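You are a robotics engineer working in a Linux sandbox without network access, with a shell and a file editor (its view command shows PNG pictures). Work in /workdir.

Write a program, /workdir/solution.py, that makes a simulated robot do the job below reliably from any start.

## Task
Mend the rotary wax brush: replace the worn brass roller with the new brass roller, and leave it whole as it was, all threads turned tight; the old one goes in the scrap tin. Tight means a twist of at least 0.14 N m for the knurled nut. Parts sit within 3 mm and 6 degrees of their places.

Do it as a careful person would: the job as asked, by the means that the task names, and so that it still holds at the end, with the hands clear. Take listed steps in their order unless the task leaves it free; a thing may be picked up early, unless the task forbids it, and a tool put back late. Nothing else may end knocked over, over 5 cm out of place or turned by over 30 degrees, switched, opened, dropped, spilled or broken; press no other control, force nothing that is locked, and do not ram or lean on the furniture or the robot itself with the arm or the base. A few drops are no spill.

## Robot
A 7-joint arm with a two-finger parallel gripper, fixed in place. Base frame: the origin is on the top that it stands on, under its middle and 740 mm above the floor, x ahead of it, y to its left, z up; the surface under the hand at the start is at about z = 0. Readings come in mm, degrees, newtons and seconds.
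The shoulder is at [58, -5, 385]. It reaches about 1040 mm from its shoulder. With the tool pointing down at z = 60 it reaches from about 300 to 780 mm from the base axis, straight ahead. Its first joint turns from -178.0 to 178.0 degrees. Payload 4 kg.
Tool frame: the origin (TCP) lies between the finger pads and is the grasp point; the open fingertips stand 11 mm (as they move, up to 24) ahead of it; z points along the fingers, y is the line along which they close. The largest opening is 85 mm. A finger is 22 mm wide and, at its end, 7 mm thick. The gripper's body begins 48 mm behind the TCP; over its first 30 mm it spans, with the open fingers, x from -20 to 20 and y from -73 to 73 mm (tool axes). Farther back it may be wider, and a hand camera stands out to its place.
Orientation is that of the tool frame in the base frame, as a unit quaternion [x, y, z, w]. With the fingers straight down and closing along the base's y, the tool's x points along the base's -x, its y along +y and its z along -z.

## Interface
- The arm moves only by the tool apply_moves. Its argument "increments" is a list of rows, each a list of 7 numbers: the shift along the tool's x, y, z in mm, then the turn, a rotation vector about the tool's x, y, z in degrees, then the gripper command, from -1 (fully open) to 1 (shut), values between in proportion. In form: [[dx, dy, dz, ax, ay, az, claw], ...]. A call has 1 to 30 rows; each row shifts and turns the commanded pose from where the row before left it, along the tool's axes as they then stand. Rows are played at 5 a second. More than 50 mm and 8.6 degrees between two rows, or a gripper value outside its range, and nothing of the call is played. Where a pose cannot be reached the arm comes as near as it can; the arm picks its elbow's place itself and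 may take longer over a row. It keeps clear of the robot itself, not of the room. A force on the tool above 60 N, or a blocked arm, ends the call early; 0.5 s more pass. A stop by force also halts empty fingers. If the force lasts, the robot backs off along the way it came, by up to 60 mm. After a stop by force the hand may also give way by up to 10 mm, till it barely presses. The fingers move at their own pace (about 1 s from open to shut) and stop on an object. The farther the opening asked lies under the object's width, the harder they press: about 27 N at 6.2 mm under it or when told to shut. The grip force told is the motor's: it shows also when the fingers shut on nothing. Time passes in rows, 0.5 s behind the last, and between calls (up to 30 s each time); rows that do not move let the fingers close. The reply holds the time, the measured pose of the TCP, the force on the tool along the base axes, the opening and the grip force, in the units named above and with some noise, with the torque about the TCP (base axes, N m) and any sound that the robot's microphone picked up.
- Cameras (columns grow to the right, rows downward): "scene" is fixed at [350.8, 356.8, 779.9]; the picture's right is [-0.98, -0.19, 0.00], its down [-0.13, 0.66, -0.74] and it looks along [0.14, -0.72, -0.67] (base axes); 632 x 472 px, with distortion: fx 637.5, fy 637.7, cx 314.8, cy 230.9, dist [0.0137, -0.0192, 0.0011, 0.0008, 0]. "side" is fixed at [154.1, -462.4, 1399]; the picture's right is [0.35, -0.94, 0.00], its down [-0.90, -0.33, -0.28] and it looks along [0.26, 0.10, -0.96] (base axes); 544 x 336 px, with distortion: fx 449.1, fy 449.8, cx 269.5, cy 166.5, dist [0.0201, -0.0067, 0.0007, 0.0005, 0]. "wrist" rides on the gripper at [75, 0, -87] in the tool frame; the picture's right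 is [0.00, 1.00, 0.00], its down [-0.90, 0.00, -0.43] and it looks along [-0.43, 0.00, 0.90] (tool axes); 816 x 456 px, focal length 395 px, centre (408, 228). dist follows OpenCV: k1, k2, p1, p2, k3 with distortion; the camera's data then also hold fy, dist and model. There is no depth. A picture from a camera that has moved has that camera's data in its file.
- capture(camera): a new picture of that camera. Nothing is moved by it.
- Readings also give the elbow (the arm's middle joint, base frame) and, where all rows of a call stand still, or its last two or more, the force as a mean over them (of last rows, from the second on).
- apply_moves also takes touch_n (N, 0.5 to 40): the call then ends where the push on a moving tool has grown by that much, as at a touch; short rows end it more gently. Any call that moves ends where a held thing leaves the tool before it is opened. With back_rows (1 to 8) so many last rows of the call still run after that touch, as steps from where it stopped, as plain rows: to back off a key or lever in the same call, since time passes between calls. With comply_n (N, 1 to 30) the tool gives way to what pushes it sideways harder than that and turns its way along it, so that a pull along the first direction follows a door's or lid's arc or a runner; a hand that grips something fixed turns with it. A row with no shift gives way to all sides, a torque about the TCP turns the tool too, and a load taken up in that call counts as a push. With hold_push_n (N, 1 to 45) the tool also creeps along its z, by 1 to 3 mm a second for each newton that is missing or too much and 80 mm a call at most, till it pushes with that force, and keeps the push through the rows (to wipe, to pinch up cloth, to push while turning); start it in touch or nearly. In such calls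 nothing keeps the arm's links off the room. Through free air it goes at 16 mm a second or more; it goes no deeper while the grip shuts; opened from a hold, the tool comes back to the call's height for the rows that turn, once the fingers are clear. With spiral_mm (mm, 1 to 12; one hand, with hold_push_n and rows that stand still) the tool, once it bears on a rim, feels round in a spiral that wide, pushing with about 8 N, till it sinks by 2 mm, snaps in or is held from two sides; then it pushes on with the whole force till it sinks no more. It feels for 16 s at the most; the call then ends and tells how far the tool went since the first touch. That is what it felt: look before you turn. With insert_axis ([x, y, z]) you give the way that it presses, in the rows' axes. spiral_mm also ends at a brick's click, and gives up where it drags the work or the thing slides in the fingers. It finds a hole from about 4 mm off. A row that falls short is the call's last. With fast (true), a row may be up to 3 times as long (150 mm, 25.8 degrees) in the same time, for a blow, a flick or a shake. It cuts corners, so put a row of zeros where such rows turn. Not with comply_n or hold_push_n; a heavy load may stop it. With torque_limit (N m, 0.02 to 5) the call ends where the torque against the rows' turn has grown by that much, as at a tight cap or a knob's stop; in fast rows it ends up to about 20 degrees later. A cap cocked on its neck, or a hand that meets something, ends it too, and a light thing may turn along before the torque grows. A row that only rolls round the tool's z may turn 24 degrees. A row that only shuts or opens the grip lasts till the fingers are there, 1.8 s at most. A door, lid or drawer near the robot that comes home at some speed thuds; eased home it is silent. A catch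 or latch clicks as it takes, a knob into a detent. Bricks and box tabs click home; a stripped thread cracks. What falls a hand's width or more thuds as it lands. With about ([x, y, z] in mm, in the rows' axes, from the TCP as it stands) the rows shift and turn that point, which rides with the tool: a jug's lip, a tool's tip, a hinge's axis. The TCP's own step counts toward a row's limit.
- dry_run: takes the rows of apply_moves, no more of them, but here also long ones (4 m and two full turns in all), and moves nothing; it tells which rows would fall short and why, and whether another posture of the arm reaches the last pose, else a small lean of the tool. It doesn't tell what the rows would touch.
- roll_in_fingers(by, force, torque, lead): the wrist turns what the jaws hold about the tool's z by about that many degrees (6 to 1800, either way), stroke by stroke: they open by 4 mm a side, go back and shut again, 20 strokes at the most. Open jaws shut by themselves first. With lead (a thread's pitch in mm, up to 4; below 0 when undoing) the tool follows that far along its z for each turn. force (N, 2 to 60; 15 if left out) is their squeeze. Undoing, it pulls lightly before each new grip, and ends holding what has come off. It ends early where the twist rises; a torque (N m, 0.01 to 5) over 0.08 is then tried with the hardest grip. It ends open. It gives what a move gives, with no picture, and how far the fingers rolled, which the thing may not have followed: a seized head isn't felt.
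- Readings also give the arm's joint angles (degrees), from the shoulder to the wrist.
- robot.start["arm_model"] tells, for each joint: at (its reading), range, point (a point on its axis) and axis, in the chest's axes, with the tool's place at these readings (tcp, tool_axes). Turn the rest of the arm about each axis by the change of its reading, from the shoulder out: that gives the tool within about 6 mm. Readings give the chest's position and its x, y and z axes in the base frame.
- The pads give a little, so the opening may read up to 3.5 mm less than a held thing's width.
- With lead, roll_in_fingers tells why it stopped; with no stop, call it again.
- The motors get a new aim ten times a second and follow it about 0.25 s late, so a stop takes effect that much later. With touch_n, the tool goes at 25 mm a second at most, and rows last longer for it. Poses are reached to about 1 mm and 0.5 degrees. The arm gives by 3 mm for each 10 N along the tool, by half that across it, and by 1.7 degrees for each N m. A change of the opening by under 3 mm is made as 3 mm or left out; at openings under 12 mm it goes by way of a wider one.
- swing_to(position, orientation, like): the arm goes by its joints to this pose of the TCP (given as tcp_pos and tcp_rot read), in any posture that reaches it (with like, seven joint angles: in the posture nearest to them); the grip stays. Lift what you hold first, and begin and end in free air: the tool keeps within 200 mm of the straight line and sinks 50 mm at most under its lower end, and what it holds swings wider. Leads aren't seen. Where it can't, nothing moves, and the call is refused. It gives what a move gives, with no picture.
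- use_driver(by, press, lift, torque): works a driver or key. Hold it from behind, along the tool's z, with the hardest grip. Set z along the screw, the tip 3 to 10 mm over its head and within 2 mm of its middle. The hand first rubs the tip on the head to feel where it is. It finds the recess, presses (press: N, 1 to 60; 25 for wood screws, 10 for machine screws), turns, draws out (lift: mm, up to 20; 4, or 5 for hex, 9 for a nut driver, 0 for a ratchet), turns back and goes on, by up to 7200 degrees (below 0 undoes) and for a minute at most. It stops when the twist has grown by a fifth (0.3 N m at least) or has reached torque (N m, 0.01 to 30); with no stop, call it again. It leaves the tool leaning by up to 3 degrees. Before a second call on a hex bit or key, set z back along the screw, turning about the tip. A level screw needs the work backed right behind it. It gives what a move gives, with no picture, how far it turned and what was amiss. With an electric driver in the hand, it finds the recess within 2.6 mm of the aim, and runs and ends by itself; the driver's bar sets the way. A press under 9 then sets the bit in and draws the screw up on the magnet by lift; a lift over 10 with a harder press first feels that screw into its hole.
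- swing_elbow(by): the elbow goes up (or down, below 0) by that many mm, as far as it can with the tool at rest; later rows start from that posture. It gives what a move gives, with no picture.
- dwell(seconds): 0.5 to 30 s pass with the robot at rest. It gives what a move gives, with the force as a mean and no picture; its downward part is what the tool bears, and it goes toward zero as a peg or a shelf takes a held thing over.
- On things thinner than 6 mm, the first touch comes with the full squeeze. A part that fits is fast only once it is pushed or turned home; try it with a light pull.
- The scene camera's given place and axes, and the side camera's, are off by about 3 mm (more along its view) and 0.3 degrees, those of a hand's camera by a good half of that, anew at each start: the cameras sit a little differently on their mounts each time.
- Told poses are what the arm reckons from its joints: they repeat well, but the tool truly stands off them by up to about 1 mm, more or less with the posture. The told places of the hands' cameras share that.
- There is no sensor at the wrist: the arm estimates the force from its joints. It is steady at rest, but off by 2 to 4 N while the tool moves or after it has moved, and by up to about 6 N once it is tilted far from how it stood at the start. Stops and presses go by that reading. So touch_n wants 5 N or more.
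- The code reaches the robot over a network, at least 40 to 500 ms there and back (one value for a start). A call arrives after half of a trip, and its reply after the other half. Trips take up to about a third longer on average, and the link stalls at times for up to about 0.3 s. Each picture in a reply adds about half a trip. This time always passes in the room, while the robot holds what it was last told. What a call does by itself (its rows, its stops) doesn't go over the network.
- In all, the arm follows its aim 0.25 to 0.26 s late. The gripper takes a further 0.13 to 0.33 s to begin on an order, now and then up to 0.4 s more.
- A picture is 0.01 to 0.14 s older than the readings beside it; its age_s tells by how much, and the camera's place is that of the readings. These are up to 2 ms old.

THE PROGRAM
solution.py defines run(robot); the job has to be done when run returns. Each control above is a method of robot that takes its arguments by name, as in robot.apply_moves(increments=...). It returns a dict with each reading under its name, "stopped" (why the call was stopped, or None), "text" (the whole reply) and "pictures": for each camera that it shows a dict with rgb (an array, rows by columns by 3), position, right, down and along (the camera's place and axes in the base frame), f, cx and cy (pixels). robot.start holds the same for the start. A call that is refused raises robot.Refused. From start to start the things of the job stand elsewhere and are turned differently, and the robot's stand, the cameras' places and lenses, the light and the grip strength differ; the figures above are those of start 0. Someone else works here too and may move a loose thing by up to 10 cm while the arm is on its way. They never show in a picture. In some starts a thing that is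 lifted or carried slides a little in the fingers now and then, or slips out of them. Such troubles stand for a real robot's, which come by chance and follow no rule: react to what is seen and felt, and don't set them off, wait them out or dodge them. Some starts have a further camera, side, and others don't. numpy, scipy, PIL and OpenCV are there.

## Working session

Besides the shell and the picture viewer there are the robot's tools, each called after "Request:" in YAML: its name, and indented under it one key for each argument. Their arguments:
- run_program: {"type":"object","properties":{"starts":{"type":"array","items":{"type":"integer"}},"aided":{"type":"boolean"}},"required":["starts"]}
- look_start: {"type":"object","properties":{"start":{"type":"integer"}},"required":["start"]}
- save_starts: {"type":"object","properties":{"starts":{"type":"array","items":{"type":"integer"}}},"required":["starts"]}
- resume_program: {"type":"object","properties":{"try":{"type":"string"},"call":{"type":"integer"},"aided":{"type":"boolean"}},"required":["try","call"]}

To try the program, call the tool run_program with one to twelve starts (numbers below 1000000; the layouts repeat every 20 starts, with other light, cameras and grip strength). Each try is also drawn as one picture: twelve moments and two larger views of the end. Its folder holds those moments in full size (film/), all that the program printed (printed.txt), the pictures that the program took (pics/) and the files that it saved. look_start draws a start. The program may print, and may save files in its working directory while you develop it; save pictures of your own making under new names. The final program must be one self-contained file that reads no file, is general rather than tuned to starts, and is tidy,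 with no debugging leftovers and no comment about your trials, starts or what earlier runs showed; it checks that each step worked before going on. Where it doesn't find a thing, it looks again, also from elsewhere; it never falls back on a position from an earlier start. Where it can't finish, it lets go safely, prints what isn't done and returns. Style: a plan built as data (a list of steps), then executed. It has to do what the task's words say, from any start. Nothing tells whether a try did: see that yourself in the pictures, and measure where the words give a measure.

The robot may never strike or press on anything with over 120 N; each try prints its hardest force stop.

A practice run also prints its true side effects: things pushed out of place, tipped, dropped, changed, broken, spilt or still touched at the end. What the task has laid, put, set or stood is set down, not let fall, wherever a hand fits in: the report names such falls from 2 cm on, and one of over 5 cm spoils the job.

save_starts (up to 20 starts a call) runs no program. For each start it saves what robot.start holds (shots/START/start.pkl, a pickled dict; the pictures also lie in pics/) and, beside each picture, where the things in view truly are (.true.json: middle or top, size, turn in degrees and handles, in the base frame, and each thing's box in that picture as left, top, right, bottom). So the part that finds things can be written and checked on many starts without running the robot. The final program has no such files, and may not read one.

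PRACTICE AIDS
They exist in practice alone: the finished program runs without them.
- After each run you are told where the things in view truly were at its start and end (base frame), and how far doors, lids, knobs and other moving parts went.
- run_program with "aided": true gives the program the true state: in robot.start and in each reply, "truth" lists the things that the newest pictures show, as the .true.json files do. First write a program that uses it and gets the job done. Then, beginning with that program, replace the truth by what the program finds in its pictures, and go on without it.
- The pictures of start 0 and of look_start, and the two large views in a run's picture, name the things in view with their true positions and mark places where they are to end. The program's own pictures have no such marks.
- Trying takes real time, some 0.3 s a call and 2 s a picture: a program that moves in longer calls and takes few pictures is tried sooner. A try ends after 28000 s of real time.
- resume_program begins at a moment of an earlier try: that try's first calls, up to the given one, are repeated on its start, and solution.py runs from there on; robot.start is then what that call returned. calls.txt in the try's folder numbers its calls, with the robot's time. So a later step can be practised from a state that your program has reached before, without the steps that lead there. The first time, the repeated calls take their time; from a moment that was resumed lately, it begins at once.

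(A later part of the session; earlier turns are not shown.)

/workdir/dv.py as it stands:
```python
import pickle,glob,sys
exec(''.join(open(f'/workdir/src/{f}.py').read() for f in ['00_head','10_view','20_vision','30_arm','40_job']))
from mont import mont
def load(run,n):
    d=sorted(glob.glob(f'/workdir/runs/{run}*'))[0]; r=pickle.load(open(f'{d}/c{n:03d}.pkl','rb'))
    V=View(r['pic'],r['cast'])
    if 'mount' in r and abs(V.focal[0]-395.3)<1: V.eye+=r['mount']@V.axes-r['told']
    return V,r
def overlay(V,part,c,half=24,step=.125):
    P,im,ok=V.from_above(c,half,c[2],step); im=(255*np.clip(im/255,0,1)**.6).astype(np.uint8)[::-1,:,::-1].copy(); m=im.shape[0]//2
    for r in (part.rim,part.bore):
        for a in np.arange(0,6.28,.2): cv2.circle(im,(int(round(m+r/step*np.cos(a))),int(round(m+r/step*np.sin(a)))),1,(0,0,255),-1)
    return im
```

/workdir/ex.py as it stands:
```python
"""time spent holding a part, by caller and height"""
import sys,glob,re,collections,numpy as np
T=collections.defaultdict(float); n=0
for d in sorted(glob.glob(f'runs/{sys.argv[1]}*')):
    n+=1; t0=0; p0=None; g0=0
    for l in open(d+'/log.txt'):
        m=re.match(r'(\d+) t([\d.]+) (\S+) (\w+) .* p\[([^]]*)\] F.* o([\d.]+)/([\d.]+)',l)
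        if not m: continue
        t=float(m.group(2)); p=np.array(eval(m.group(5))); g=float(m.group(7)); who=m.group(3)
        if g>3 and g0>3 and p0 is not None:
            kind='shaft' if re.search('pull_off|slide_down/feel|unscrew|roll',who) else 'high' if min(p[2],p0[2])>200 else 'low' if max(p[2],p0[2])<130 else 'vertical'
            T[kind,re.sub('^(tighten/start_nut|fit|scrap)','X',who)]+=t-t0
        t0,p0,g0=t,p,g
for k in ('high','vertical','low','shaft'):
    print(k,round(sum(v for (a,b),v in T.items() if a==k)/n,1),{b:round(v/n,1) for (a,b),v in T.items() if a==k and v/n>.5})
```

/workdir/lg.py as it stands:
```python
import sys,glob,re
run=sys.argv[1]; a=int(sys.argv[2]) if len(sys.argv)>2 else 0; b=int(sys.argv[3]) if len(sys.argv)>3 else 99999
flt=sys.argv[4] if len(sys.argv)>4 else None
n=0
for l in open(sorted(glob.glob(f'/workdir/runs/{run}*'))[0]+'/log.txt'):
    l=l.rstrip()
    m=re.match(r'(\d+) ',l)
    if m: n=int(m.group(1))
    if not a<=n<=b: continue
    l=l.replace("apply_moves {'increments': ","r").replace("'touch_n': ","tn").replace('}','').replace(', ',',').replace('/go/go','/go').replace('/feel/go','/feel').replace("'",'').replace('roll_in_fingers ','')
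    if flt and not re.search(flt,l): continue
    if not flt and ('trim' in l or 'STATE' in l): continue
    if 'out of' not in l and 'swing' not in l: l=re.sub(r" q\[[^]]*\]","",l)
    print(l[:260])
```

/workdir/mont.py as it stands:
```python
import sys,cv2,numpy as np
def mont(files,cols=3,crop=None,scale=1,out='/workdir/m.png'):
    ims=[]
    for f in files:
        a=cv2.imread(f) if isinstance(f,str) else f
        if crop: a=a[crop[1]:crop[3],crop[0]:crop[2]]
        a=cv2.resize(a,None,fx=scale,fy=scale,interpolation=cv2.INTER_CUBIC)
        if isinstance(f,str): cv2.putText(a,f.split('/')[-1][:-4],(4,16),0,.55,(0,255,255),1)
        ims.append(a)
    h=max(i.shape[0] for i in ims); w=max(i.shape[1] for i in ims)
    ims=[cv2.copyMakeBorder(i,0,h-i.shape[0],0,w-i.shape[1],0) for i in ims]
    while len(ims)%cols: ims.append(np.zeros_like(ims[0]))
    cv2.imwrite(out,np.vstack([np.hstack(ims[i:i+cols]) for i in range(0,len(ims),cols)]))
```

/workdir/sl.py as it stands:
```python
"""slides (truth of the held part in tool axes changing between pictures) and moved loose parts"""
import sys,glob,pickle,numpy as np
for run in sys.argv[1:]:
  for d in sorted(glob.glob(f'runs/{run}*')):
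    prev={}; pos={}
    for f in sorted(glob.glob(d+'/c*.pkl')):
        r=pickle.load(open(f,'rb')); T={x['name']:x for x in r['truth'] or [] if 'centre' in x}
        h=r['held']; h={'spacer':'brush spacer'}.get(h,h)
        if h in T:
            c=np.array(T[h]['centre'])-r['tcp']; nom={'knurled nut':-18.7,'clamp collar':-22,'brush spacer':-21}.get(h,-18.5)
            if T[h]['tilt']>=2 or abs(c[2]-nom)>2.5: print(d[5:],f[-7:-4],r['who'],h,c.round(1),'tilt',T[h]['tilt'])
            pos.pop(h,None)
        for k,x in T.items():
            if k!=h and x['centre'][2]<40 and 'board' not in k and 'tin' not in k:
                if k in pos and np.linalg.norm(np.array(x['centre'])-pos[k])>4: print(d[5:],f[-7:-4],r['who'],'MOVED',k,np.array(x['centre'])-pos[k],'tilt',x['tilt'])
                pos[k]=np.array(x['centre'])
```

```bash
cd /workdir && python3 lg.py 016_start50 192 246
```

```text
192 t500.3 fit/let_go/fingers r1 p[448.5,-284.2,144.3] F[0.1,-1.4,0.4] o52.6/0.1 e645 a0.0
193 t502.1 fit/go r6 p[448.9,-283.6,224.8] F[0.4,-1.5,-0.2] o52.6/0.0 e691 a0.1
194 fit CAP new(446,-290,95,-46,0) spacer(446,-289,123,-53,0)
   # seen_on_shaft spacer [0.4,1.16,129.0]
== fit the nylon roller (call 194)
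195 t503.9 fit/pick_up/fingers r1 p[448.7,-283.8,224.9] F[0.3,-1.6,-0.1] o71.0/0.1 e691 a0.1
   # best_heading -120.0 -288.0
   # best_heading -30.0 32.98
   # best_heading -120.0 30.69
   # best_heading -100.0 32.22
196 t505.9 fit/pick_up/travel/go r6 p[294.0,-103.6,225.3] F[-0.3,-1.5,0.7] o71.0/0.0 e758 a0.1
197 t507.5 fit/pick_up/travel/go r4 p[294.7,-103.5,100.0] F[-0.2,-1.0,0.8] o71.0/0.0 e637 a0.2
198 fit/pick_up CAP
199 t508.8 fit/pick_up/reach_round/go r1 p[292.7,-103.2,100.3] F[0.0,-1.7,0.5] o71.0/0.1 e636 a0.2
200 t511.7 fit/pick_up/reach_round/feel r11,tn7.0 p[292.7,-103.0,44.9] F[-0.3,-1.6,1.8] o71.0/0.0 e549 a0.3
201 fit/pick_up CAP
202 t514.2 fit/pick_up/shut_on/fingers r1 p[293.1,-103.6,45.2] F[-0.5,-1.3,1.8] o53.8/36.6 e549 a0.2
203 fit/pick_up/see_held CAP
   # find_face nylon near [292.3,-104.1,49.0] -> [0.48,-0.72,-0.04]
   # see_held True [415.72,327.55] [0.28,1.26,40.2]
204 t515.6 fit/pick_up/go r2 p[292.8,-103.5,60.7] F[-1.4,-1.1,0.5] o53.8/36.5 e566 a0.2
205 fit/see_held CAP nylon(293,-105,42,156,0)
   # find_face nylon near [292.5,-104.8,64.5] -> [0.05,0.02,-0.24]
   # see_held True [415.73,327.55] [0.23,1.23,40.2]
   # hexagon_turn 36.69 0.7
   # best_heading -121.54 42.71
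206 t517.7 fit/travel/go r5 p[293.0,-103.7,256.9] F[0.6,-1.6,1.1] o42.9/0.1 e770 a0.3 [heard: thud,thud,stopped in row 5: the held thing left the tool]
   # RAISED Trouble the nylon roller is not in the fingers
207 t519.0 recover/note_loss/let_go/fingers r1 p[293.2,-103.6,256.9] F[0.6,-1.7,1.0] o69.8/0.1 e770 a0.3
208 t520.0 recover/go r2,tn25.0 p[293.0,-103.8,261.7] F[0.7,-1.4,0.8] o69.8/0.0 e773 a0.2
== fit the nylon roller (call 208)
209 t521.3 fit/locate/fingers r1 p[293.0,-103.8,261.6] F[0.7,-1.5,0.8] o84.6/0.2 e773 a0.2
210 t522.4 fit/locate/overviews/go r2 p[293.2,-103.4,322.4] F[1.1,0.5,0.6] o84.6/0.1 e796 a0.2
211 t526.0 fit/locate/overviews/swing swing_to {position: [423.69,-151.62,400.0] p[423.8,-152.1,400.3] F[0.3,-1.2,-0.3] o84.6/0.1 q[-12,18,2,88,12,82,-124] e785 a42.8
212 t526.8 fit/locate/overviews/swing/go r1 p[423.7,-151.9,400.4] F[0.3,-1.2,0.0] o84.6/0.1 q[-12,18,2,88,12,82,-124] e786 a0.1
213 fit/locate/overviews CAP nylon(405,-125,34,-5,162) collar(374,-123,10,147,0)
214 t528.7 fit/pick_up/fingers r1 p[423.3,-151.4,400.0] F[0.3,-1.3,0.4] o69.8/0.0 e786 a0.4
   # best_heading -170.0 26.66
   # best_heading -10.0 41.5
   # best_heading -120.0 31.58
   # best_heading 30.0 26.79
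215 t531.2 fit/pick_up/travel/go r9 p[420.9,-145.1,400.9] F[-0.1,-0.8,0.2] o69.8/0.1 e798 a0.4
216 t533.7 fit/pick_up/travel/go r9 p[417.8,-140.2,400.2] F[0.4,-0.8,1.2] o69.8/0.1 e798 a0.2
217 t536.1 fit/pick_up/travel/go r9 p[415.2,-133.3,400.5] F[0.3,-1.2,0.0] o69.8/0.0 e800 a0.3
218 t538.4 fit/pick_up/travel/go r8 p[412.6,-129.4,400.4] F[0.0,-2.0,1.5] o69.8/0.1 e806 a0.1
219 t540.6 fit/pick_up/travel/go r8 p[410.0,-123.8,400.5] F[1.1,-2.5,4.2] o69.8/0.0 e805 a0.2
220 t544.6 fit/pick_up/travel/go r8 p[409.4,-122.8,99.9] F[0.7,-3.0,3.7] o69.8/0.1 e490 a0.2
221 fit/pick_up CAP
222 t545.9 fit/pick_up/reach_round/go r1 p[408.7,-125.3,100.5] F[0.3,-2.9,3.1] o69.8/0.0 e491 a0.2
223 t548.8 fit/pick_up/reach_round/feel r11,tn7.0 p[408.6,-125.1,45.9] F[-0.9,-3.1,3.7] o69.8/0.2 e407 a0.2
224 fit/pick_up CAP
225 t550.6 fit/pick_up/shut_on/fingers r1 p[409.2,-124.5,47.5] F[-0.3,-2.0,7.4] o56.6/35.8 e409 a0.3
226 fit/pick_up/see_held CAP nylon(406,-125,35,-4,163)
   # find_face nylon near [408.7,-126.1,49.0] -> [0.58,0.27,6.94]
   # see_held False [419.34,334.15] [-0.04,1.3,35.56]
227 t552.0 fit/pick_up/go r2 p[407.9,-125.1,60.5] F[0.1,-2.9,3.4] o54.2/30.3 e418 a0.2
229 fit/see_held CAP nylon(406,-128,46,-2,164) collar(374,-124,10,146,0)
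   # find_face nylon near [410.3,-127.8,68.9] -> [-0.67,0.4,-3.98]
   # see_held False [418.28,335.2] [0.63,0.8,35.56]
230 t554.0 fit/park/go r1 p[409.6,-126.8,99.8] F[1.1,-3.3,3.8] o54.2/29.6 e486 a0.2
231 fit/park/see_held CAP nylon(406,-129,85,-2,164)
   # find_face nylon near [409.0,-127.6,108.2] -> [0.38,-0.42,-3.97]
   # see_held False [418.25,335.26] [0.24,1.12,35.56]
   # free_spot [560.01,-276.96,5.0] -120.0
232 t556.4 fit/park/travel/go r4 p[410.0,-126.5,251.9] F[-0.3,-3.0,2.9] o54.2/30.0 e657 a0.2
233 t558.6 fit/park/travel/go r8 p[452.4,-168.3,252.1] F[1.2,-2.3,1.9] o54.2/29.7 e598 a0.2
234 t562.1 fit/park/travel/go/raise_elbow swing_elbow {by: 210.52 p[452.5,-168.4,252.1] F[0.3,-2.3,1.4] o54.2/29.9 q[1,18,36,129,-59,23,74] e783 a0.5 [out of reach,approached as far as the arm can: row 1]
235 t564.2 fit/park/travel/go r7 p[489.2,-204.3,251.7] F[-0.3,-1.7,2.0] o54.2/30.0 e729 a0.2
236 t566.6 fit/park/travel/go/raise_elbow swing_elbow {by: 63.52 p[488.8,-205.0,251.7] F[0.3,-2.0,1.8] o54.2/30.4 q[1,24,27,115,-6,25,-20] e767 a0.3 [out of reach,approached as far as the arm can: row 1]
237 t568.6 fit/park/travel/go r7 p[525.1,-241.9,251.6] F[0.0,-1.9,0.2] o54.2/30.0 e706 a0.5
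238 t570.6 fit/park/travel/go/raise_elbow swing_elbow {by: 52.94 p[525.2,-241.7,251.9] F[-0.1,-1.1,1.2] o54.2/29.7 q[0,33,20,100,21,40,-83] e735 a0.5 [out of reach,approached as far as the arm can: row 1]
239 t572.7 fit/park/travel/go r7 p[561.1,-278.5,251.2] F[-0.2,-0.1,-1.6] o54.2/29.7 e623 a0.2
240 t574.2 fit/park/travel/go/raise_elbow swing_elbow {by: 37.77 p[561.8,-278.0,251.5] F[-0.1,0.0,-0.6] o54.2/29.3 q[-3,53,14,67,28,76,-117] e638 a0.3 [out of reach,approached as far as the arm can: row 1]
241 t576.0 fit/park/travel/go r5 p[561.1,-278.0,89.7] F[-0.5,-1.0,0.6] o44.9/0.1 e545 a0.3 [heard: thud,stopped in row 5: the held thing left the tool]
   # RAISED Trouble the nylon roller is not in the fingers
242 t577.2 recover/note_loss/let_go/fingers r1 p[560.9,-278.0,89.6] F[-0.4,-0.8,0.6] o69.8/0.1 e545 a0.1 [heard: thud,thud]
243 t581.5 recover/go r18,tn25.0 p[560.7,-278.0,179.8] F[-0.3,-0.3,-0.6] o69.8/0.2 e602 a0.0
244 t585.5 recover/go r17,tn25.0 p[561.0,-278.0,264.0] F[-0.5,-0.3,-0.7] o69.8/0.1 e643 a0.2
== fit the nylon roller (call 244)
245 t586.8 fit/locate/fingers r1 p[561.0,-278.0,263.6] F[-0.5,-0.2,-0.8] o84.6/0.0 e643 a0.0
246 t587.8 fit/locate/overviews/go r2 p[561.1,-278.3,323.8] F[-0.7,-1.0,0.1] o84.6/0.1 e664 a0.2
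```

```bash
cd /workdir && python3 lg.py 016_start41 218 245; python3 sl.py 016; python3 ex.py 016
```

```text
218 fit CAP spacer(160,-470,123,121,0)
   # seen_on_shaft spacer [-0.04,1.0,129.0]
== fit the nylon roller (call 218)
219 t556.2 fit/pick_up/fingers r1 p[165.8,-465.3,224.8] F[1.1,-2.0,-0.5] o69.8/0.1 e721 a0.2
   # best_heading -70.0 42.6
   # best_heading -70.0 42.6
   # best_heading -170.0 43.4
   # best_heading -170.0 42.1
220 t558.1 fit/pick_up/travel/go r5 p[248.9,-542.6,225.4] F[0.7,-1.5,1.2] o69.8/0.0 e605 a0.3
221 t559.7 fit/pick_up/travel/go r4 p[249.1,-542.5,100.2] F[1.4,-1.6,1.3] o69.8/0.0 e534 a0.1
222 fit/pick_up CAP
223 t561.2 fit/pick_up/reach_round/go r1 p[250.8,-541.1,100.3] F[0.7,-1.3,0.9] o69.8/0.1 e534 a0.2
224 t564.1 fit/pick_up/reach_round/feel r11,tn7.0 p[250.4,-540.7,45.8] F[1.5,-0.9,2.4] o69.8/0.1 e495 a0.2
225 fit/pick_up CAP
226 t566.6 fit/pick_up/shut_on/fingers r1 p[250.6,-540.9,45.7] F[1.6,-0.7,2.3] o53.6/28.9 e494 a0.1
227 fit/pick_up/see_held CAP nylon(250,-541,27,-60,0)
   # find_face nylon near [250.4,-541.9,49.0] -> [-0.36,1.12,-1.33]
   # see_held True [407.07,329.22] [0.53,-0.07,40.7]
228 t568.1 fit/pick_up/go r2 p[250.7,-540.8,61.0] F[1.4,-0.6,-0.3] o53.6/29.5 e506 a0.2
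229 fit/see_held CAP nylon(249,-541,42,-60,0)
   # find_face nylon near [250.2,-540.7,64.3] -> [-0.35,-0.27,-1.11]
   # see_held True [406.94,329.19] [0.88,0.2,40.7]
   # hexagon_turn 0.9 0.62
   # best_heading -141.47 42.29
230 t570.5 fit/travel/go r5 p[250.1,-540.8,257.7] F[0.7,-0.9,0.7] o45.4/0.3 e620 a0.1 [heard: thud,stopped in row 5: the held thing left the tool]
   # RAISED Trouble the nylon roller is not in the fingers
231 t572.0 recover/note_loss/let_go/fingers r1 p[250.0,-540.8,257.8] F[0.7,-0.8,0.6] o70.6/0.1 e620 a0.0
232 t572.9 recover/go r1,tn25.0 p[250.2,-540.8,262.3] F[0.1,-1.0,0.2] o70.6/0.1 e622 a0.2
== fit the nylon roller (call 232)
233 t574.3 fit/locate/fingers r1 p[250.2,-540.8,262.1] F[0.1,-0.8,0.2] o85.3/0.1 e622 a0.1
234 t575.4 fit/locate/overviews/go r2 p[250.5,-540.6,322.4] F[1.3,-0.9,0.1] o85.3/0.0 e642 a0.3
235 t586.2 fit/locate/overviews/swing swing_to {position: [249.27,-540.98,400.0] p[249.3,-540.4,399.8] F[1.0,0.5,-1.4] o85.3/0.2 q[-79,35,-1,61,-14,82,80] e731 a170.3
236 t587.1 fit/locate/overviews/swing/go r1 p[248.8,-541.8,400.4] F[1.9,1.0,-0.3] o85.3/0.0 q[-79,34,-1,62,-15,81,81] e732 a0.4
237 fit/locate/overviews CAP nylon(248,-544,27,-56,0)
238 t589.3 fit/pick_up/fingers r1 p[249.2,-541.6,400.0] F[2.2,0.9,-0.5] o70.6/0.1 e732 a0.3
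   # best_heading -60.0 42.8
   # best_heading 10.0 43.73
   # best_heading -170.0 39.93
   # best_heading -170.0 37.75
239 t591.9 fit/pick_up/travel/go r9 p[248.2,-542.2,400.7] F[0.9,-1.2,-0.7] o70.6/0.1 e776 a0.4
240 t594.4 fit/pick_up/travel/go r9 p[248.0,-543.5,399.9] F[1.7,-0.3,-1.2] o70.6/0.1 e750 a0.4
241 t596.0 fit/pick_up/travel/go/raise_elbow swing_elbow {by: 34.98 p[248.1,-543.6,400.3] F[1.9,-0.2,-1.6] o70.6/0.0 q[-38,26,28,85,18,54,-65] e760 a0.4 [out of reach,approached as far as the arm can: row 1]
242 t598.5 fit/pick_up/travel/go r8 p[247.4,-545.0,400.0] F[0.7,-0.6,0.2] o70.6/0.1 e634 a0.4
243 t600.2 fit/pick_up/travel/go/raise_elbow swing_elbow {by: 39.25 p[247.4,-544.9,400.0] F[0.3,-0.4,0.1] o70.6/0.0 q[-48,50,16,43,26,102,-109] e651 a0.4 [out of reach,approached as far as the arm can: row 1]
244 t602.7 fit/pick_up/travel/go r8 p[248.3,-545.1,99.9] F[0.7,-0.2,0.9] o70.6/0.0 e530 a0.4
245 fit/pick_up CAP
016_start41 033 park/see_held knurled nut [  0.7   0.2 -21.7] tilt 0
016_start41 154 fit/see_held new brass roller [ -3.6  -2.6 -19.4] tilt 3
016_start41 156 fit/see_held new brass roller [ -2.9  -3.1 -19.4] tilt 3
016_start41 158 fit/park/see_held new brass roller [ -2.8  -3.3 -19.1] tilt 3
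016_start43 207 fit/see_held nylon roller [ -0.1  -0.1 -18.5] tilt 3
016_start48 142 fit/pick_up MOVED new brass roller [-85.  51.   0.] tilt 0
016_start49 173 fit/pick_up MOVED brush spacer [ 58. -53.   0.] tilt 0
016_start49 231 fit/see_held clamp collar [  3.9  -6.2 -23.2] tilt 2
016_start50 226 fit/pick_up/see_held nylon roller [ -3.2  -0.5 -12.5] tilt 163
016_start50 229 fit/see_held nylon roller [ -4.3  -1.5 -14.5] tilt 164
016_start50 231 fit/park/see_held nylon roller [ -3.6  -2.2 -14.8] tilt 164
high 65.5 {'park/go/go': 3.5, 'park/travel/go/go': 21.7, 'park/travel/go/go/raise_elbow': 5.9, 'X/travel/go/go': 12.3, 'X/travel/go/go/raise_elbow': 2.8, 'X/go/go': 2.4, 'X/slide_down/go/go': 5.9, 'X/slide_down/trim': 7.3, 'X/travel/go/trim': 0.9, 'X/park/travel/go/go': 1.1, 'X/park/travel/go/go/raise_elbow': 0.8}
vertical 20.2 {'park/travel/go/go': 7.2, 'X/travel/go/go': 12.6}
low 33.2 {'park/set_down/feel/go': 19.3, 'X/set_down/feel/go': 5.0, 'X/pick_up/go/go': 7.5, 'X/park/set_down/feel/go': 0.8}
shaft 54.5 {'unscrew/pull_off/feel/go': 1.6, 'lift_off/pull_off/feel/go': 11.5, 'X/lift_off/pull_off/feel/go': 6.5, 'X/slide_down/feel/go': 34.9}
```

```bash
cd /workdir && for s in 40 45 47; do python3 lg.py 016_start$s 28 300 'park/travel|fit/travel|scrap/travel|start_nut/travel|free_spot' | cut -c1-150; echo; done | head -120
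```

```text
   # free_spot [379.45,-421.14,5.0] 30.0
38 t239.4 park/travel/go r7 p[376.7,-339.1,241.9] F[0.4,1.0,-0.1] o29.7/34.5 e693 a0.3
39 t241.4 park/travel/go/raise_elbow swing_elbow {by: 72.56 p[376.7,-339.0,242.2] F[0.2,0.1,0.7] o29.7/34.6 q[-62,33,-22,96,15,54,153] e738 a0.1 [out 
40 t243.2 park/travel/go r6 p[379.1,-380.1,242.3] F[-0.8,1.1,-0.6] o29.7/34.4 e730 a0.2
41 t244.9 park/travel/go r6 p[380.1,-421.2,242.5] F[-0.5,0.9,-0.1] o29.7/34.4 e716 a0.2
42 t246.5 park/travel/go r5 p[380.4,-421.8,81.7] F[-0.6,0.3,0.3] o29.7/34.8 e639 a0.2
   # free_spot [489.76,-276.89,5.0] -120.0
59 t271.1 park/travel/go r8 p[402.3,-287.7,243.4] F[-0.6,0.4,2.1] o40.0/28.5 e777 a0.1
60 t273.0 park/travel/go r7 p[432.9,-281.7,243.7] F[-1.2,0.4,0.0] o40.0/28.7 e767 a0.3
61 t275.0 park/travel/go r7 p[463.4,-276.2,243.1] F[-0.1,0.0,-0.7] o40.0/28.3 e703 a0.4
62 t277.5 park/travel/go/raise_elbow swing_elbow {by: 70.93 p[462.9,-276.2,243.3] F[-1.0,0.1,-0.4] o40.0/28.3 q[-2,30,26,110,20,31,-78] e748 a0.2 [out
63 t279.5 park/travel/go r7 p[492.4,-270.6,243.5] F[-1.3,-0.6,0.4] o40.0/28.4 e653 a0.5
64 t281.1 park/travel/go/raise_elbow swing_elbow {by: 47.6 p[492.2,-270.7,243.7] F[-1.6,-0.8,-0.7] o40.0/28.7 q[-2,46,14,84,31,67,-123] e678 a0.3 [out
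65 t283.4 park/travel/go r5 p[492.7,-271.7,82.9] F[-1.3,-0.9,0.2] o40.0/28.7 e579 a0.2
   # free_spot [225.66,-235.52,5.0] -130.0
83 t309.2 park/travel/go r4 p[225.1,-234.9,256.1] F[-0.4,-1.9,-0.9] o54.0/34.2 e771 a0.3
84 t311.0 park/travel/go r5 p[225.1,-234.8,94.1] F[-0.7,-2.5,-1.7] o54.0/34.4 e615 a0.2
   # free_spot [421.88,-209.01,5.0] -130.0
101 t336.1 park/travel/go r3 p[425.3,-204.0,245.0] F[-0.7,-1.0,0.1] o36.1/33.4 e694 a0.1
102 t338.4 park/travel/go r5 p[426.2,-204.0,84.4] F[-1.1,-0.2,-1.9] o36.1/33.9 e590 a0.1
123 t383.8 scrap/travel/go r6 p[515.4,-416.2,257.3] F[-0.7,0.4,-0.5] o53.5/34.3 e698 a0.3
124 t385.9 scrap/travel/go r4 p[514.7,-416.2,101.3] F[-1.8,0.8,1.3] o53.5/34.1 e602 a0.2
145 t414.9 fit/travel/go r5 p[310.5,-143.8,255.9] F[-1.0,1.2,0.8] o53.5/34.4 e763 a0.1
146 t416.6 fit/travel/go r5 p[373.6,-290.4,255.7] F[-0.6,3.1,0.3] o53.5/34.0 e663 a0.4
147 t418.0 fit/travel/go/raise_elbow swing_elbow {by: 39.68 p[374.3,-290.0,256.4] F[-1.0,2.2,0.2] o53.5/34.1 q[-69,46,-13,82,-20,82,140] e679 a0.3 [ou
176 t463.7 fit/travel/go r5 p[427.0,-203.4,244.6] F[-1.5,-0.5,-0.8] o35.6/34.8 e676 a0.1
177 t465.6 fit/travel/go r3 p[381.4,-284.1,244.6] F[-1.4,-1.4,0.6] o35.6/34.4 e687 a0.1
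178 t467.0 fit/travel/go/raise_elbow swing_elbow {by: 35.89 p[381.3,-284.4,244.5] F[-0.9,-1.2,0.4] o35.6/34.0 q[-8,41,18,94,25,68,-132] e699 a0.1 [out
197 t494.2 fit/travel/go r5 p[224.4,-236.6,257.6] F[-1.0,-2.4,-1.5] o53.5/34.0 e767 a0.5
198 t495.6 fit/travel/go r4 p[374.6,-289.2,257.2] F[-1.1,-1.3,-0.5] o53.5/34.0 e727 a0.2
219 t522.1 fit/travel/go r5 p[492.3,-270.2,245.9] F[-0.8,-1.0,-0.1] o40.0/34.3 e673 a0.2
220 t523.3 fit/travel/go r3 p[378.3,-281.9,245.3] F[-0.2,-0.7,1.0] o40.0/34.0 e720 a0.3
245 t554.1 tighten/start_nut/travel/go r5 p[379.5,-421.3,242.1] F[0.1,1.9,2.5] o29.7/28.2 e704 a0.2
246 t555.7 tighten/start_nut/travel/go r5 p[377.7,-356.1,242.5] F[0.2,1.1,0.3] o29.7/28.1 e736 a0.3
247 t557.2 tighten/start_nut/travel/go r5 p[375.2,-290.5,242.7] F[-0.3,-0.1,1.5] o29.7/28.2 e759 a0.2

   # free_spot [477.71,-123.17,5.0] 140.0
35 t248.1 park/travel/go r5 p[475.7,-123.0,243.4] F[-3.5,-2.3,0.6] o29.6/28.6 e725 a0.3
36 t249.9 park/travel/go/raise_elbow swing_elbow {by: 52.52 p[475.7,-123.0,243.0] F[0.0,-2.5,0.4] o29.6/28.5 q[-33,30,-24,103,15,50,143] e751 a0.3 [ou
37 t251.6 park/travel/go r5 p[476.0,-122.3,81.9] F[-1.4,-2.2,2.8] o29.6/28.6 e672 a0.4
   # free_spot [363.16,-135.9,5.0] 90.0
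56 t280.1 park/travel/go r5 p[362.1,-141.8,243.2] F[-1.2,0.2,1.2] o40.0/28.0 e712 a0.3
57 t282.0 park/travel/go r5 p[362.7,-141.7,82.3] F[-1.7,-0.4,3.4] o40.0/28.4 e603 a0.3
   # free_spot [264.52,-132.72,5.0] -120.0
75 t310.7 park/travel/go r9 p[439.0,-231.2,255.9] F[0.4,-2.1,0.2] o54.0/28.3 e756 a0.4
76 t313.2 park/travel/go r9 p[395.6,-206.3,255.9] F[-0.3,-2.7,-0.5] o54.0/28.7 e777 a0.1
77 t315.7 park/travel/go r9 p[352.1,-181.4,255.9] F[-0.7,-2.1,0.8] o54.0/28.2 e790 a0.6
78 t318.3 park/travel/go r9 p[309.3,-157.4,256.2] F[0.5,-1.5,0.5] o54.0/28.2 e801 a0.3
79 t320.8 park/travel/go r9 p[265.1,-132.2,255.0] F[1.5,-2.4,-0.6] o54.0/28.0 e738 a0.3
80 t323.0 park/travel/go/raise_elbow swing_elbow {by: 54.77 p[265.2,-132.1,255.0] F[-2.0,-1.0,-2.0] o54.0/27.7 q[23,24,20,130,31,55,-147] e770 a0.2 [o
81 t324.7 park/travel/go r5 p[265.8,-133.1,94.0] F[-1.1,-2.0,-1.1] o54.0/28.2 e623 a0.2
   # free_spot [350.43,-250.45,5.0] -90.0
99 t354.5 park/travel/go r4 p[349.6,-242.7,243.6] F[0.4,-1.5,-0.2] o36.0/28.3 e762 a0.5
100 t356.6 park/travel/go r5 p[349.5,-244.0,82.3] F[-0.6,-1.4,-1.4] o36.0/28.1 e475 a0.2
120 t402.5 scrap/travel/go r5 p[623.0,-381.3,257.8] F[-2.3,0.0,0.5] o53.6/28.2 e678 a0.6
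121 t403.4 scrap/travel/go/trim r1 p[620.2,-382.9,256.2] F[-1.8,-0.5,0.2] o53.6/28.0 e679 a0.2
122 t404.9 scrap/travel/go r4 p[620.7,-383.7,99.7] F[-3.4,-0.7,0.4] o53.6/27.8 e583 a0.2
143 t436.4 fit/travel/go r5 p[356.4,-26.6,254.4] F[-3.1,0.0,1.1] o53.6/28.3 e761 a0.4
144 t438.5 fit/travel/go r7 p[482.4,-254.8,254.2] F[-3.2,-0.3,1.5] o53.6/28.2 e682 a0.1
145 t440.1 fit/travel/go/raise_elbow swing_elbow {by: 36.69 p[482.1,-254.4,254.8] F[-2.9,0.1,1.5] o53.6/27.9 q[-59,42,-9,89,-36,66,126] e697 a0.1 [out
174 t491.1 fit/travel/go r5 p[350.8,-243.2,244.4] F[-0.2,-0.1,-1.6] o36.0/24.0 e753 a0.3
175 t492.6 fit/travel/go r4 p[481.7,-246.5,244.4] F[-2.2,-1.8,-1.8] o36.0/23.8 e721 a0.2
197 t524.3 fit/travel/go r5 p[266.0,-132.1,256.5] F[-0.6,-2.2,-2.8] o54.0/28.4 e764 a0.2
198 t526.6 fit/travel/go r7 p[481.9,-253.1,256.5] F[-1.1,-0.4,-2.8] o54.0/28.7 e725 a0.3
219 t557.3 fit/travel/go r5 p[362.9,-127.3,244.7] F[0.9,-1.7,-1.4] o40.0/28.2 e754 a0.3
220 t559.2 fit/travel/go r5 p[482.1,-248.3,244.5] F[-2.9,-3.0,-0.7] o40.0/28.0 e718 a0.1
221 t560.7 fit/travel/go/raise_elbow swing_elbow {by: 34.58 p[481.7,-247.9,244.7] F[0.0,-0.8,-0.9] o40.0/28.7 q[5,35,17,109,48,42,-120] e730 a0.1 [out
244 t590.2 tighten/start_nut/travel/go r5 p[478.5,-123.6,242.4] F[-1.3,-2.7,-1.6] o30.0/23.5 e756 a0.4
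245 t592.7 tighten/start_nut/travel/go r9 p[480.0,-193.9,241.7] F[-2.3,-1.2,-0.5] o30.0/22.9 e744 a0.2
246 t595.0 tighten/start_nut/travel/go r8 p[482.2,-256.1,242.4] F[-1.7,1.1,0.6] o30.0/23.5 e723 a0.1

   # free_spot [400.52,525.74,5.0] -70.0
34 t243.3 park/travel/go r9 p[328.1,450.0,242.0] F[0.2,0.1,-0.9] o29.9/32.1 e678 a0.1
35 t245.2 park/travel/go/raise_elbow swing_elbow {by: 60.08 p[327.9,449.8,242.0] F[-0.7,-1.7,-2.2] o29.9/31.8 q[49,39,-17,84,12,59,128] e713 a0.1 [out
36 t247.6 park/travel/go r9 p[345.3,469.2,241.8] F[-0.5,1.4,-1.0] o29.9/31.4 e704 a0.2
37 t250.1 park/travel/go r9 p[362.7,488.9,242.0] F[-1.5,-0.5,-1.4] o29.9/31.9 e684 a0.3
38 t252.5 park/travel/go r9 p[380.6,508.0,241.9] F[0.1,-1.0,-0.8] o29.9/32.2 e655 a0.3
39 t253.8 park/travel/go/raise_elbow swing_elbow {by: 34.03 p[380.8,508.0,242.1] F[0.0,-0.3,-1.1] o29.9/32.3 q[68,48,23,66,-18,70,-49] e663 a0.4 [out 
40 t256.2 park/travel/go r9 p[399.3,528.0,241.9] F[-1.4,1.3,-2.9] o29.9/32.2 e628 a0.3
41 t257.8 park/travel/go/raise_elbow swing_elbow {by: 40.33 p[398.8,528.1,242.1] F[0.4,1.5,-2.9] o29.9/32.3 q[66,52,20,57,-16,73,-118] e643 a0.4 [out 
42 t259.4 park/travel/go r5 p[399.6,527.5,81.3] F[0.3,1.6,0.1] o29.9/32.3 e572 a0.4
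   # free_spot [265.52,573.74,5.0] 170.0
66 t296.1 park/travel/go r4 p[271.3,572.3,242.2] F[-2.9,0.4,0.2] o40.0/25.8 e566 a0.1
67 t297.9 park/travel/go r5 p[272.4,572.4,82.0] F[-1.9,1.0,0.5] o40.0/25.8 e477 a0.3
   # free_spot [355.52,597.74,5.0] 150.0
85 t324.8 park/travel/go r5 p[355.3,597.5,256.2] F[-2.3,-1.3,-0.7] o53.6/24.5 e562 a0.2
86 t326.6 park/travel/go r5 p[356.1,597.2,94.6] F[-1.3,-0.3,-0.7] o53.6/25.2 e477 a0.3
   # free_spot [220.52,621.74,5.0] 150.0
103 t353.4 park/travel/go r6 p[227.8,618.8,243.1] F[-0.7,0.6,0.3] o36.0/22.8 e618 a0.2
104 t355.0 park/travel/go r5 p[227.5,618.7,82.3] F[-1.6,-0.6,0.5] o36.0/23.2 e522 a0.2
125 t392.2 scrap/travel/go r5 p[318.8,240.5,258.6] F[-1.9,0.5,-0.7] o53.9/28.5 e729 a0.3
126 t393.9 scrap/travel/go r4 p[318.4,240.7,100.7] F[-0.2,1.5,-1.5] o53.9/27.4 e631 a0.3
149 t424.5 fit/travel/go r5 p[325.2,691.4,255.4] F[-0.7,0.2,-2.0] o53.9/26.0 e589 a0.1
150 t426.8 fit/travel/go r7 p[308.8,427.3,255.2] F[-1.2,0.3,-1.3] o53.9/26.0 e734 a0.2
174 t461.4 fit/travel/go r5 p[226.9,619.8,242.6] F[-0.2,0.7,-0.7] o36.0/24.8 e625 a0.2
175 t463.2 fit/travel/go r6 p[316.1,426.2,243.7] F[-2.8,1.2,-0.3] o36.0/25.1 e681 a0.1
194 t490.5 fit/travel/go r5 p[356.1,596.8,256.1] F[-0.4,0.4,-2.3] o53.6/25.8 e569 a0.2
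195 t492.3 fit/travel/go r5 p[310.7,429.0,257.1] F[-1.8,1.4,-1.6] o53.6/25.7 e653 a0.2
215 t519.2 fit/travel/go r5 p[271.1,572.1,243.9] F[-1.0,0.2,-1.2] o40.0/26.2 e573 a0.2
216 t520.6 fit/travel/go r4 p[317.3,428.5,244.2] F[-2.5,0.0,-0.5] o40.0/25.3 e642 a0.2
236 t544.9 tighten/start_nut/travel/go r5 p[399.0,524.9,243.3] F[-0.9,1.4,-0.7] o29.6/25.8 e650 a0.2
237 t547.4 tighten/start_nut/travel/go r8 p[351.9,473.9,243.5] F[-0.4,0.8,-1.5] o29.6/25.8 e693 a0.2
238 t549.4 tighten/start_nut/travel/go r7 p[309.6,429.0,244.3] F[-1.2,0.6,-0.3] o29.6/25.6 e716 a0.3
239 t550.8 tighten/start_nut/travel/go/raise_elbow swing_elbow {by: 35.39 p[309.8,429.3,243.8] F[-1.2,0.7,-0.8] o29.6/25.3 q[75,36,24,91,-16,57,8] e72
```

```bash
cd /workdir && python3 lg.py 016_start49 108 136; grep -n "tin(" runs/016_start49/log.txt | cut -c1-200; python3 lg.py 016_start48 138 150
```

```text
108 t360.0 park/set_down/go r4 p[649.3,-216.7,100.5] F[-0.4,-0.8,1.3] o52.8/0.0 e532 a0.2
109 park/set_down CAP spacer(649,-224,11,136,0)
== put the worn roller in the tin (call 109)
110 t362.2 scrap/review/overviews/go r6 p[648.8,-216.3,322.0] F[-0.1,-1.4,-0.4] o52.8/0.1 e645 a0.2
111 t372.1 scrap/review/overviews/swing swing_to {position: [549.44,-287.26,400.0] p[549.2,-287.5,399.7] F[-1.0,-0.8,-0.9] o52.8/0.0 q[-39,35,-2,61,-14,82,85] e731 a145.8
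112 t373.0 scrap/review/overviews/swing/go r1 p[549.3,-287.3,400.5] F[1.4,-0.9,-0.5] o52.8/0.0 q[-39,35,-2,61,-14,83,85] e731 a0.1
113 scrap/review/overviews CAP
   # find_tin [656.0,-347.5,40.0] 135.0
   # best_heading 40.0 43.9
114 t375.8 scrap/lift_off/fingers r1 p[549.4,-287.3,400.5] F[1.4,-0.8,-0.4] o70.7/0.0 e731 a0.1
115 t377.5 scrap/lift_off/travel/go r5 p[516.9,-218.2,400.4] F[-1.6,-2.4,1.6] o70.7/0.1 e766 a0.2
116 t378.9 scrap/lift_off/travel/go r4 p[516.3,-218.7,262.6] F[-0.4,-0.7,1.4] o70.7/0.1 e724 a0.2
117 t380.0 scrap/lift_off/go r2 p[516.6,-217.9,190.1] F[-1.5,-2.1,1.7] o70.7/0.1 e685 a0.3
118 scrap/lift_off CAP
   # seen_on_shaft worn brass roller [-0.45,-0.56,117.0]
119 t381.1 scrap/lift_off/reach_round/go r1 p[516.6,-219.2,190.9] F[-1.4,-0.9,1.6] o70.7/0.2 e686 a0.2
120 t385.0 scrap/lift_off/reach_round/feel r16,tn7.0 p[516.7,-219.1,113.4] F[-0.7,-1.0,1.7] o70.7/0.1 e629 a0.1
124 t389.5 scrap/lift_off/shut_on/fingers r1 p[516.6,-218.9,113.5] F[-1.1,-0.4,1.1] o53.6/36.8 e629 a0.2
125 t396.0 scrap/lift_off/pull_off/feel r29,tn25.0 p[516.2,-219.1,257.4] F[0.3,-2.1,-0.5] o53.6/36.4 e722 a0.2
126 scrap/see_held CAP worn(516,-219,239,136,0)
   # find_face worn near [515.7,-219.5,260.9] -> [0.29,0.06,0.58]
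   # see_held True [408.14,344.42] [0.23,0.41,40.5]
   # best_heading 10.0 32.73
127 t397.9 scrap/travel/go r5 p[657.5,-346.7,257.2] F[-0.1,0.4,1.2] o53.6/36.5 e678 a0.3
128 t399.5 scrap/travel/go r4 p[657.3,-346.3,100.6] F[0.2,-1.3,0.4] o53.6/35.6 e584 a0.3
129 t402.0 scrap/set_down/feel r9,tn7.0 p[657.2,-346.4,57.1] F[0.8,-1.7,0.1] o53.6/36.3 e548 a0.3
130 t404.4 scrap/set_down/feel r9,tn6.0 p[657.3,-346.4,49.4] F[-0.2,-0.6,1.8] o53.6/35.8 e542 a0.2 [stopped in row 9: TOUCH]
131 t405.9 scrap/set_down/let_go/fingers r1 p[657.3,-346.4,49.3] F[-0.6,-0.6,1.4] o70.5/0.1 e542 a0.0
132 t407.1 scrap/set_down/go r3 p[657.2,-345.7,100.0] F[-0.7,-1.1,0.7] o70.5/0.0 e584 a0.1
133 scrap/set_down CAP worn(658,-347,31,106,0)
134 t409.3 scrap/review/overviews/go r6 p[656.5,-346.5,322.2] F[-0.1,-1.1,0.2] o70.5/0.1 e704 a0.1
135 t411.9 scrap/review/overviews/swing swing_to {position: [547.88,-290.22,400.0] p[547.4,-290.1,400.2] F[0.5,-1.9,-0.1] o70.5/0.0 q[-39,35,0,61,-15,83,86] e730 a42.5
136 t412.8 scrap/review/overviews/swing/go r1 p[548.8,-290.2,400.1] F[-0.6,-1.4,0.2] o70.5/0.1 q[-39,35,0,61,-15,82,86] e731 a0.3
6:4 survey/overviews CAP new(435,-111,27,-66,0) nylon(516,-219,151,135,0) collar(516,-219,178,135,0) nut(516,-219,191,135,0) worn(516,-219,95,135,0) handle(516,-219,102,135,0) tin(658,-346,23,135,0)
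257:179 fit/pick_up CAP worn(657,-348,31,106,0) tin(657,-348,23,136,0)
138 t420.1 fit/pick_up/travel/go r8 p[454.2,253.0,400.0] F[0.4,-1.4,0.7] o70.3/0.0 e786 a0.4
139 t422.3 fit/pick_up/travel/go r8 p[394.9,268.5,399.8] F[1.9,-1.8,0.9] o70.3/0.0 e701 a0.4
140 t424.3 fit/pick_up/travel/go/raise_elbow swing_elbow {by: 56.19 p[395.2,268.6,400.2] F[-0.1,-1.4,1.3] o70.8/0.0 q[71,34,20,76,22,94,-124] e734 a0.4 [out of reach,approached as far as the arm can: row 1]
141 t427.3 fit/pick_up/travel/go r8 p[395.5,268.1,101.0] F[-1.6,-2.7,-0.1] o70.8/0.0 e597 a0.4
142 fit/pick_up CAP new(311,319,27,-95,0)
   # RAISED Trouble the new brass roller is not where it was
143 t432.4 recover/go r17,tn25.0 p[395.2,267.6,184.6] F[-0.8,-1.5,0.6] o70.3/0.0 e652 a0.4
144 t436.2 recover/go r16,tn25.0 p[395.3,268.1,264.2] F[-0.2,-1.7,-0.7] o70.8/0.1 e693 a0.4
== fit the new roller (call 144)
145 t437.4 fit/locate/fingers r1 p[395.3,268.3,264.3] F[-0.2,-1.9,-0.5] o85.1/0.1 e693 a0.4
146 t438.4 fit/locate/overviews/go r2 p[394.8,268.2,324.9] F[-0.1,-2.5,-0.8] o85.1/0.1 e716 a0.5
148 t441.1 fit/locate/overviews/swing swing_to {position: [395.92,268.62,400.0] p[395.6,268.4,400.3] F[-0.3,0.9,0.1] o85.1/0.2 q[46,25,1,78,10,89,-137] e766 a31.8
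149 t441.9 fit/locate/overviews/swing/go r1 p[396.6,268.9,398.9] F[-0.1,0.8,1.6] o85.1/0.1 q[46,25,1,77,10,88,-137] e766 a0.2
150 fit/locate/overviews CAP
```

```bash
cd /workdir && python3 lg.py 016_start49 168 190; python3 - <<'E'
from dv import *
ims=[]
for n in (173,176,179,182):
    try: V,r=load('016_start49',n)
    except Exception as e: print(n,e); continue
    ims.append(np.ascontiguousarray(np.asarray(r['pic']['rgb'])[...,::-1]))
while len(ims)<4: ims.append(ims[0]*0)
cv2.imwrite('m.png',np.vstack([np.hstack(ims[:2]),np.hstack(ims[2:])]))
E
```

```text
168 t463.5 fit/pick_up/travel/go r4 p[650.7,-221.2,100.0] F[-0.4,-0.9,-0.3] o52.8/0.1 e509 a0.3
170 fit/pick_up CAP
171 t465.6 fit/pick_up/reach_round/go r1 p[651.2,-216.5,100.1] F[0.2,-0.8,-0.8] o52.8/0.0 e509 a0.3
172 t469.1 fit/pick_up/reach_round/feel r14,tn7.0 p[650.8,-216.1,32.7] F[-0.4,-1.7,0.7] o52.8/0.0 e459 a0.3
173 fit/pick_up CAP spacer(707,-277,11,135,0)
174 t471.2 fit/pick_up/go r5 p[651.0,-216.1,99.9] F[-0.3,-1.5,-1.4] o52.8/0.1 e509 a0.3
   # best_heading -130.0 13.19
   # best_heading -140.0 37.37
   # best_heading 40.0 31.86
   # best_heading -100.0 24.8
175 t472.4 fit/pick_up/travel/go r2 p[708.3,-270.5,99.7] F[-1.1,-0.8,0.6] o52.8/0.1 e478 a0.4
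176 fit/pick_up CAP
177 t473.7 fit/pick_up/reach_round/go r1 p[708.5,-269.9,100.2] F[-1.1,-1.1,-0.1] o52.8/0.1 e479 a0.2
178 t477.1 fit/pick_up/reach_round/feel r14,tn7.0 p[707.1,-269.8,31.9] F[0.2,-1.0,-0.4] o52.8/0.3 e428 a0.4
179 fit/pick_up CAP worn(657,-348,31,106,0) tin(657,-348,23,136,0)
180 t479.0 fit/pick_up/shut_on/fingers r1 p[707.6,-269.8,32.5] F[0.6,-1.2,0.5] o35.6/29.9 e428 a0.2
181 fit/pick_up/see_held CAP spacer(706,-277,11,135,0)
   # find_face spacer near [707.2,-276.2,17.0] -> [-0.5,0.13,-1.69]
   # see_held True [408.29,321.49] [0.88,6.26,27.5]
182 t480.4 fit/pick_up/go r2 p[708.0,-269.8,47.7] F[0.6,-0.7,0.7] o35.6/29.7 e440 a0.3
183 fit/see_held CAP spacer(707,-277,25,135,0)
   # find_face spacer near [707.1,-276.1,32.2] -> [-0.39,-0.74,-3.35]
   # see_held True [408.12,318.9] [1.25,6.91,27.5]
   # best_heading -100.0 44.0
184 t482.3 fit/travel/go r5 p[707.8,-270.3,243.9] F[0.3,-0.5,-0.5] o35.6/29.3 e556 a0.5
185 t484.1 fit/travel/go r5 p[517.6,-211.5,244.3] F[0.6,-1.4,-0.2] o35.6/29.2 e700 a0.2
186 fit/see_held CAP spacer(516,-219,223,135,0)
   # find_face spacer near [516.4,-218.4,228.8] -> [-0.03,-0.03,-4.03]
   # see_held True [408.08,319.63] [1.25,6.84,27.5]
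187 t485.4 fit/slide_down/go r1 p[517.5,-212.4,230.1] F[0.3,-1.3,-1.1] o35.6/29.4 e693 a0.4
189 t492.3 fit/slide_down/feel r27,tn9.0 p[518.5,-210.9,151.2] F[0.0,-1.5,0.1] o35.6/29.7 e644 a0.4
190 t494.7 fit/slide_down/feel r8,tn7.0 p[518.0,-211.1,144.8] F[-1.1,-1.9,1.4] o35.6/29.3 e639 a0.4 [stopped in row 8: TOUCH]
182 [Errno 2] No such file or directory: '/workdir/runs/016_start49/c182.pkl'
```

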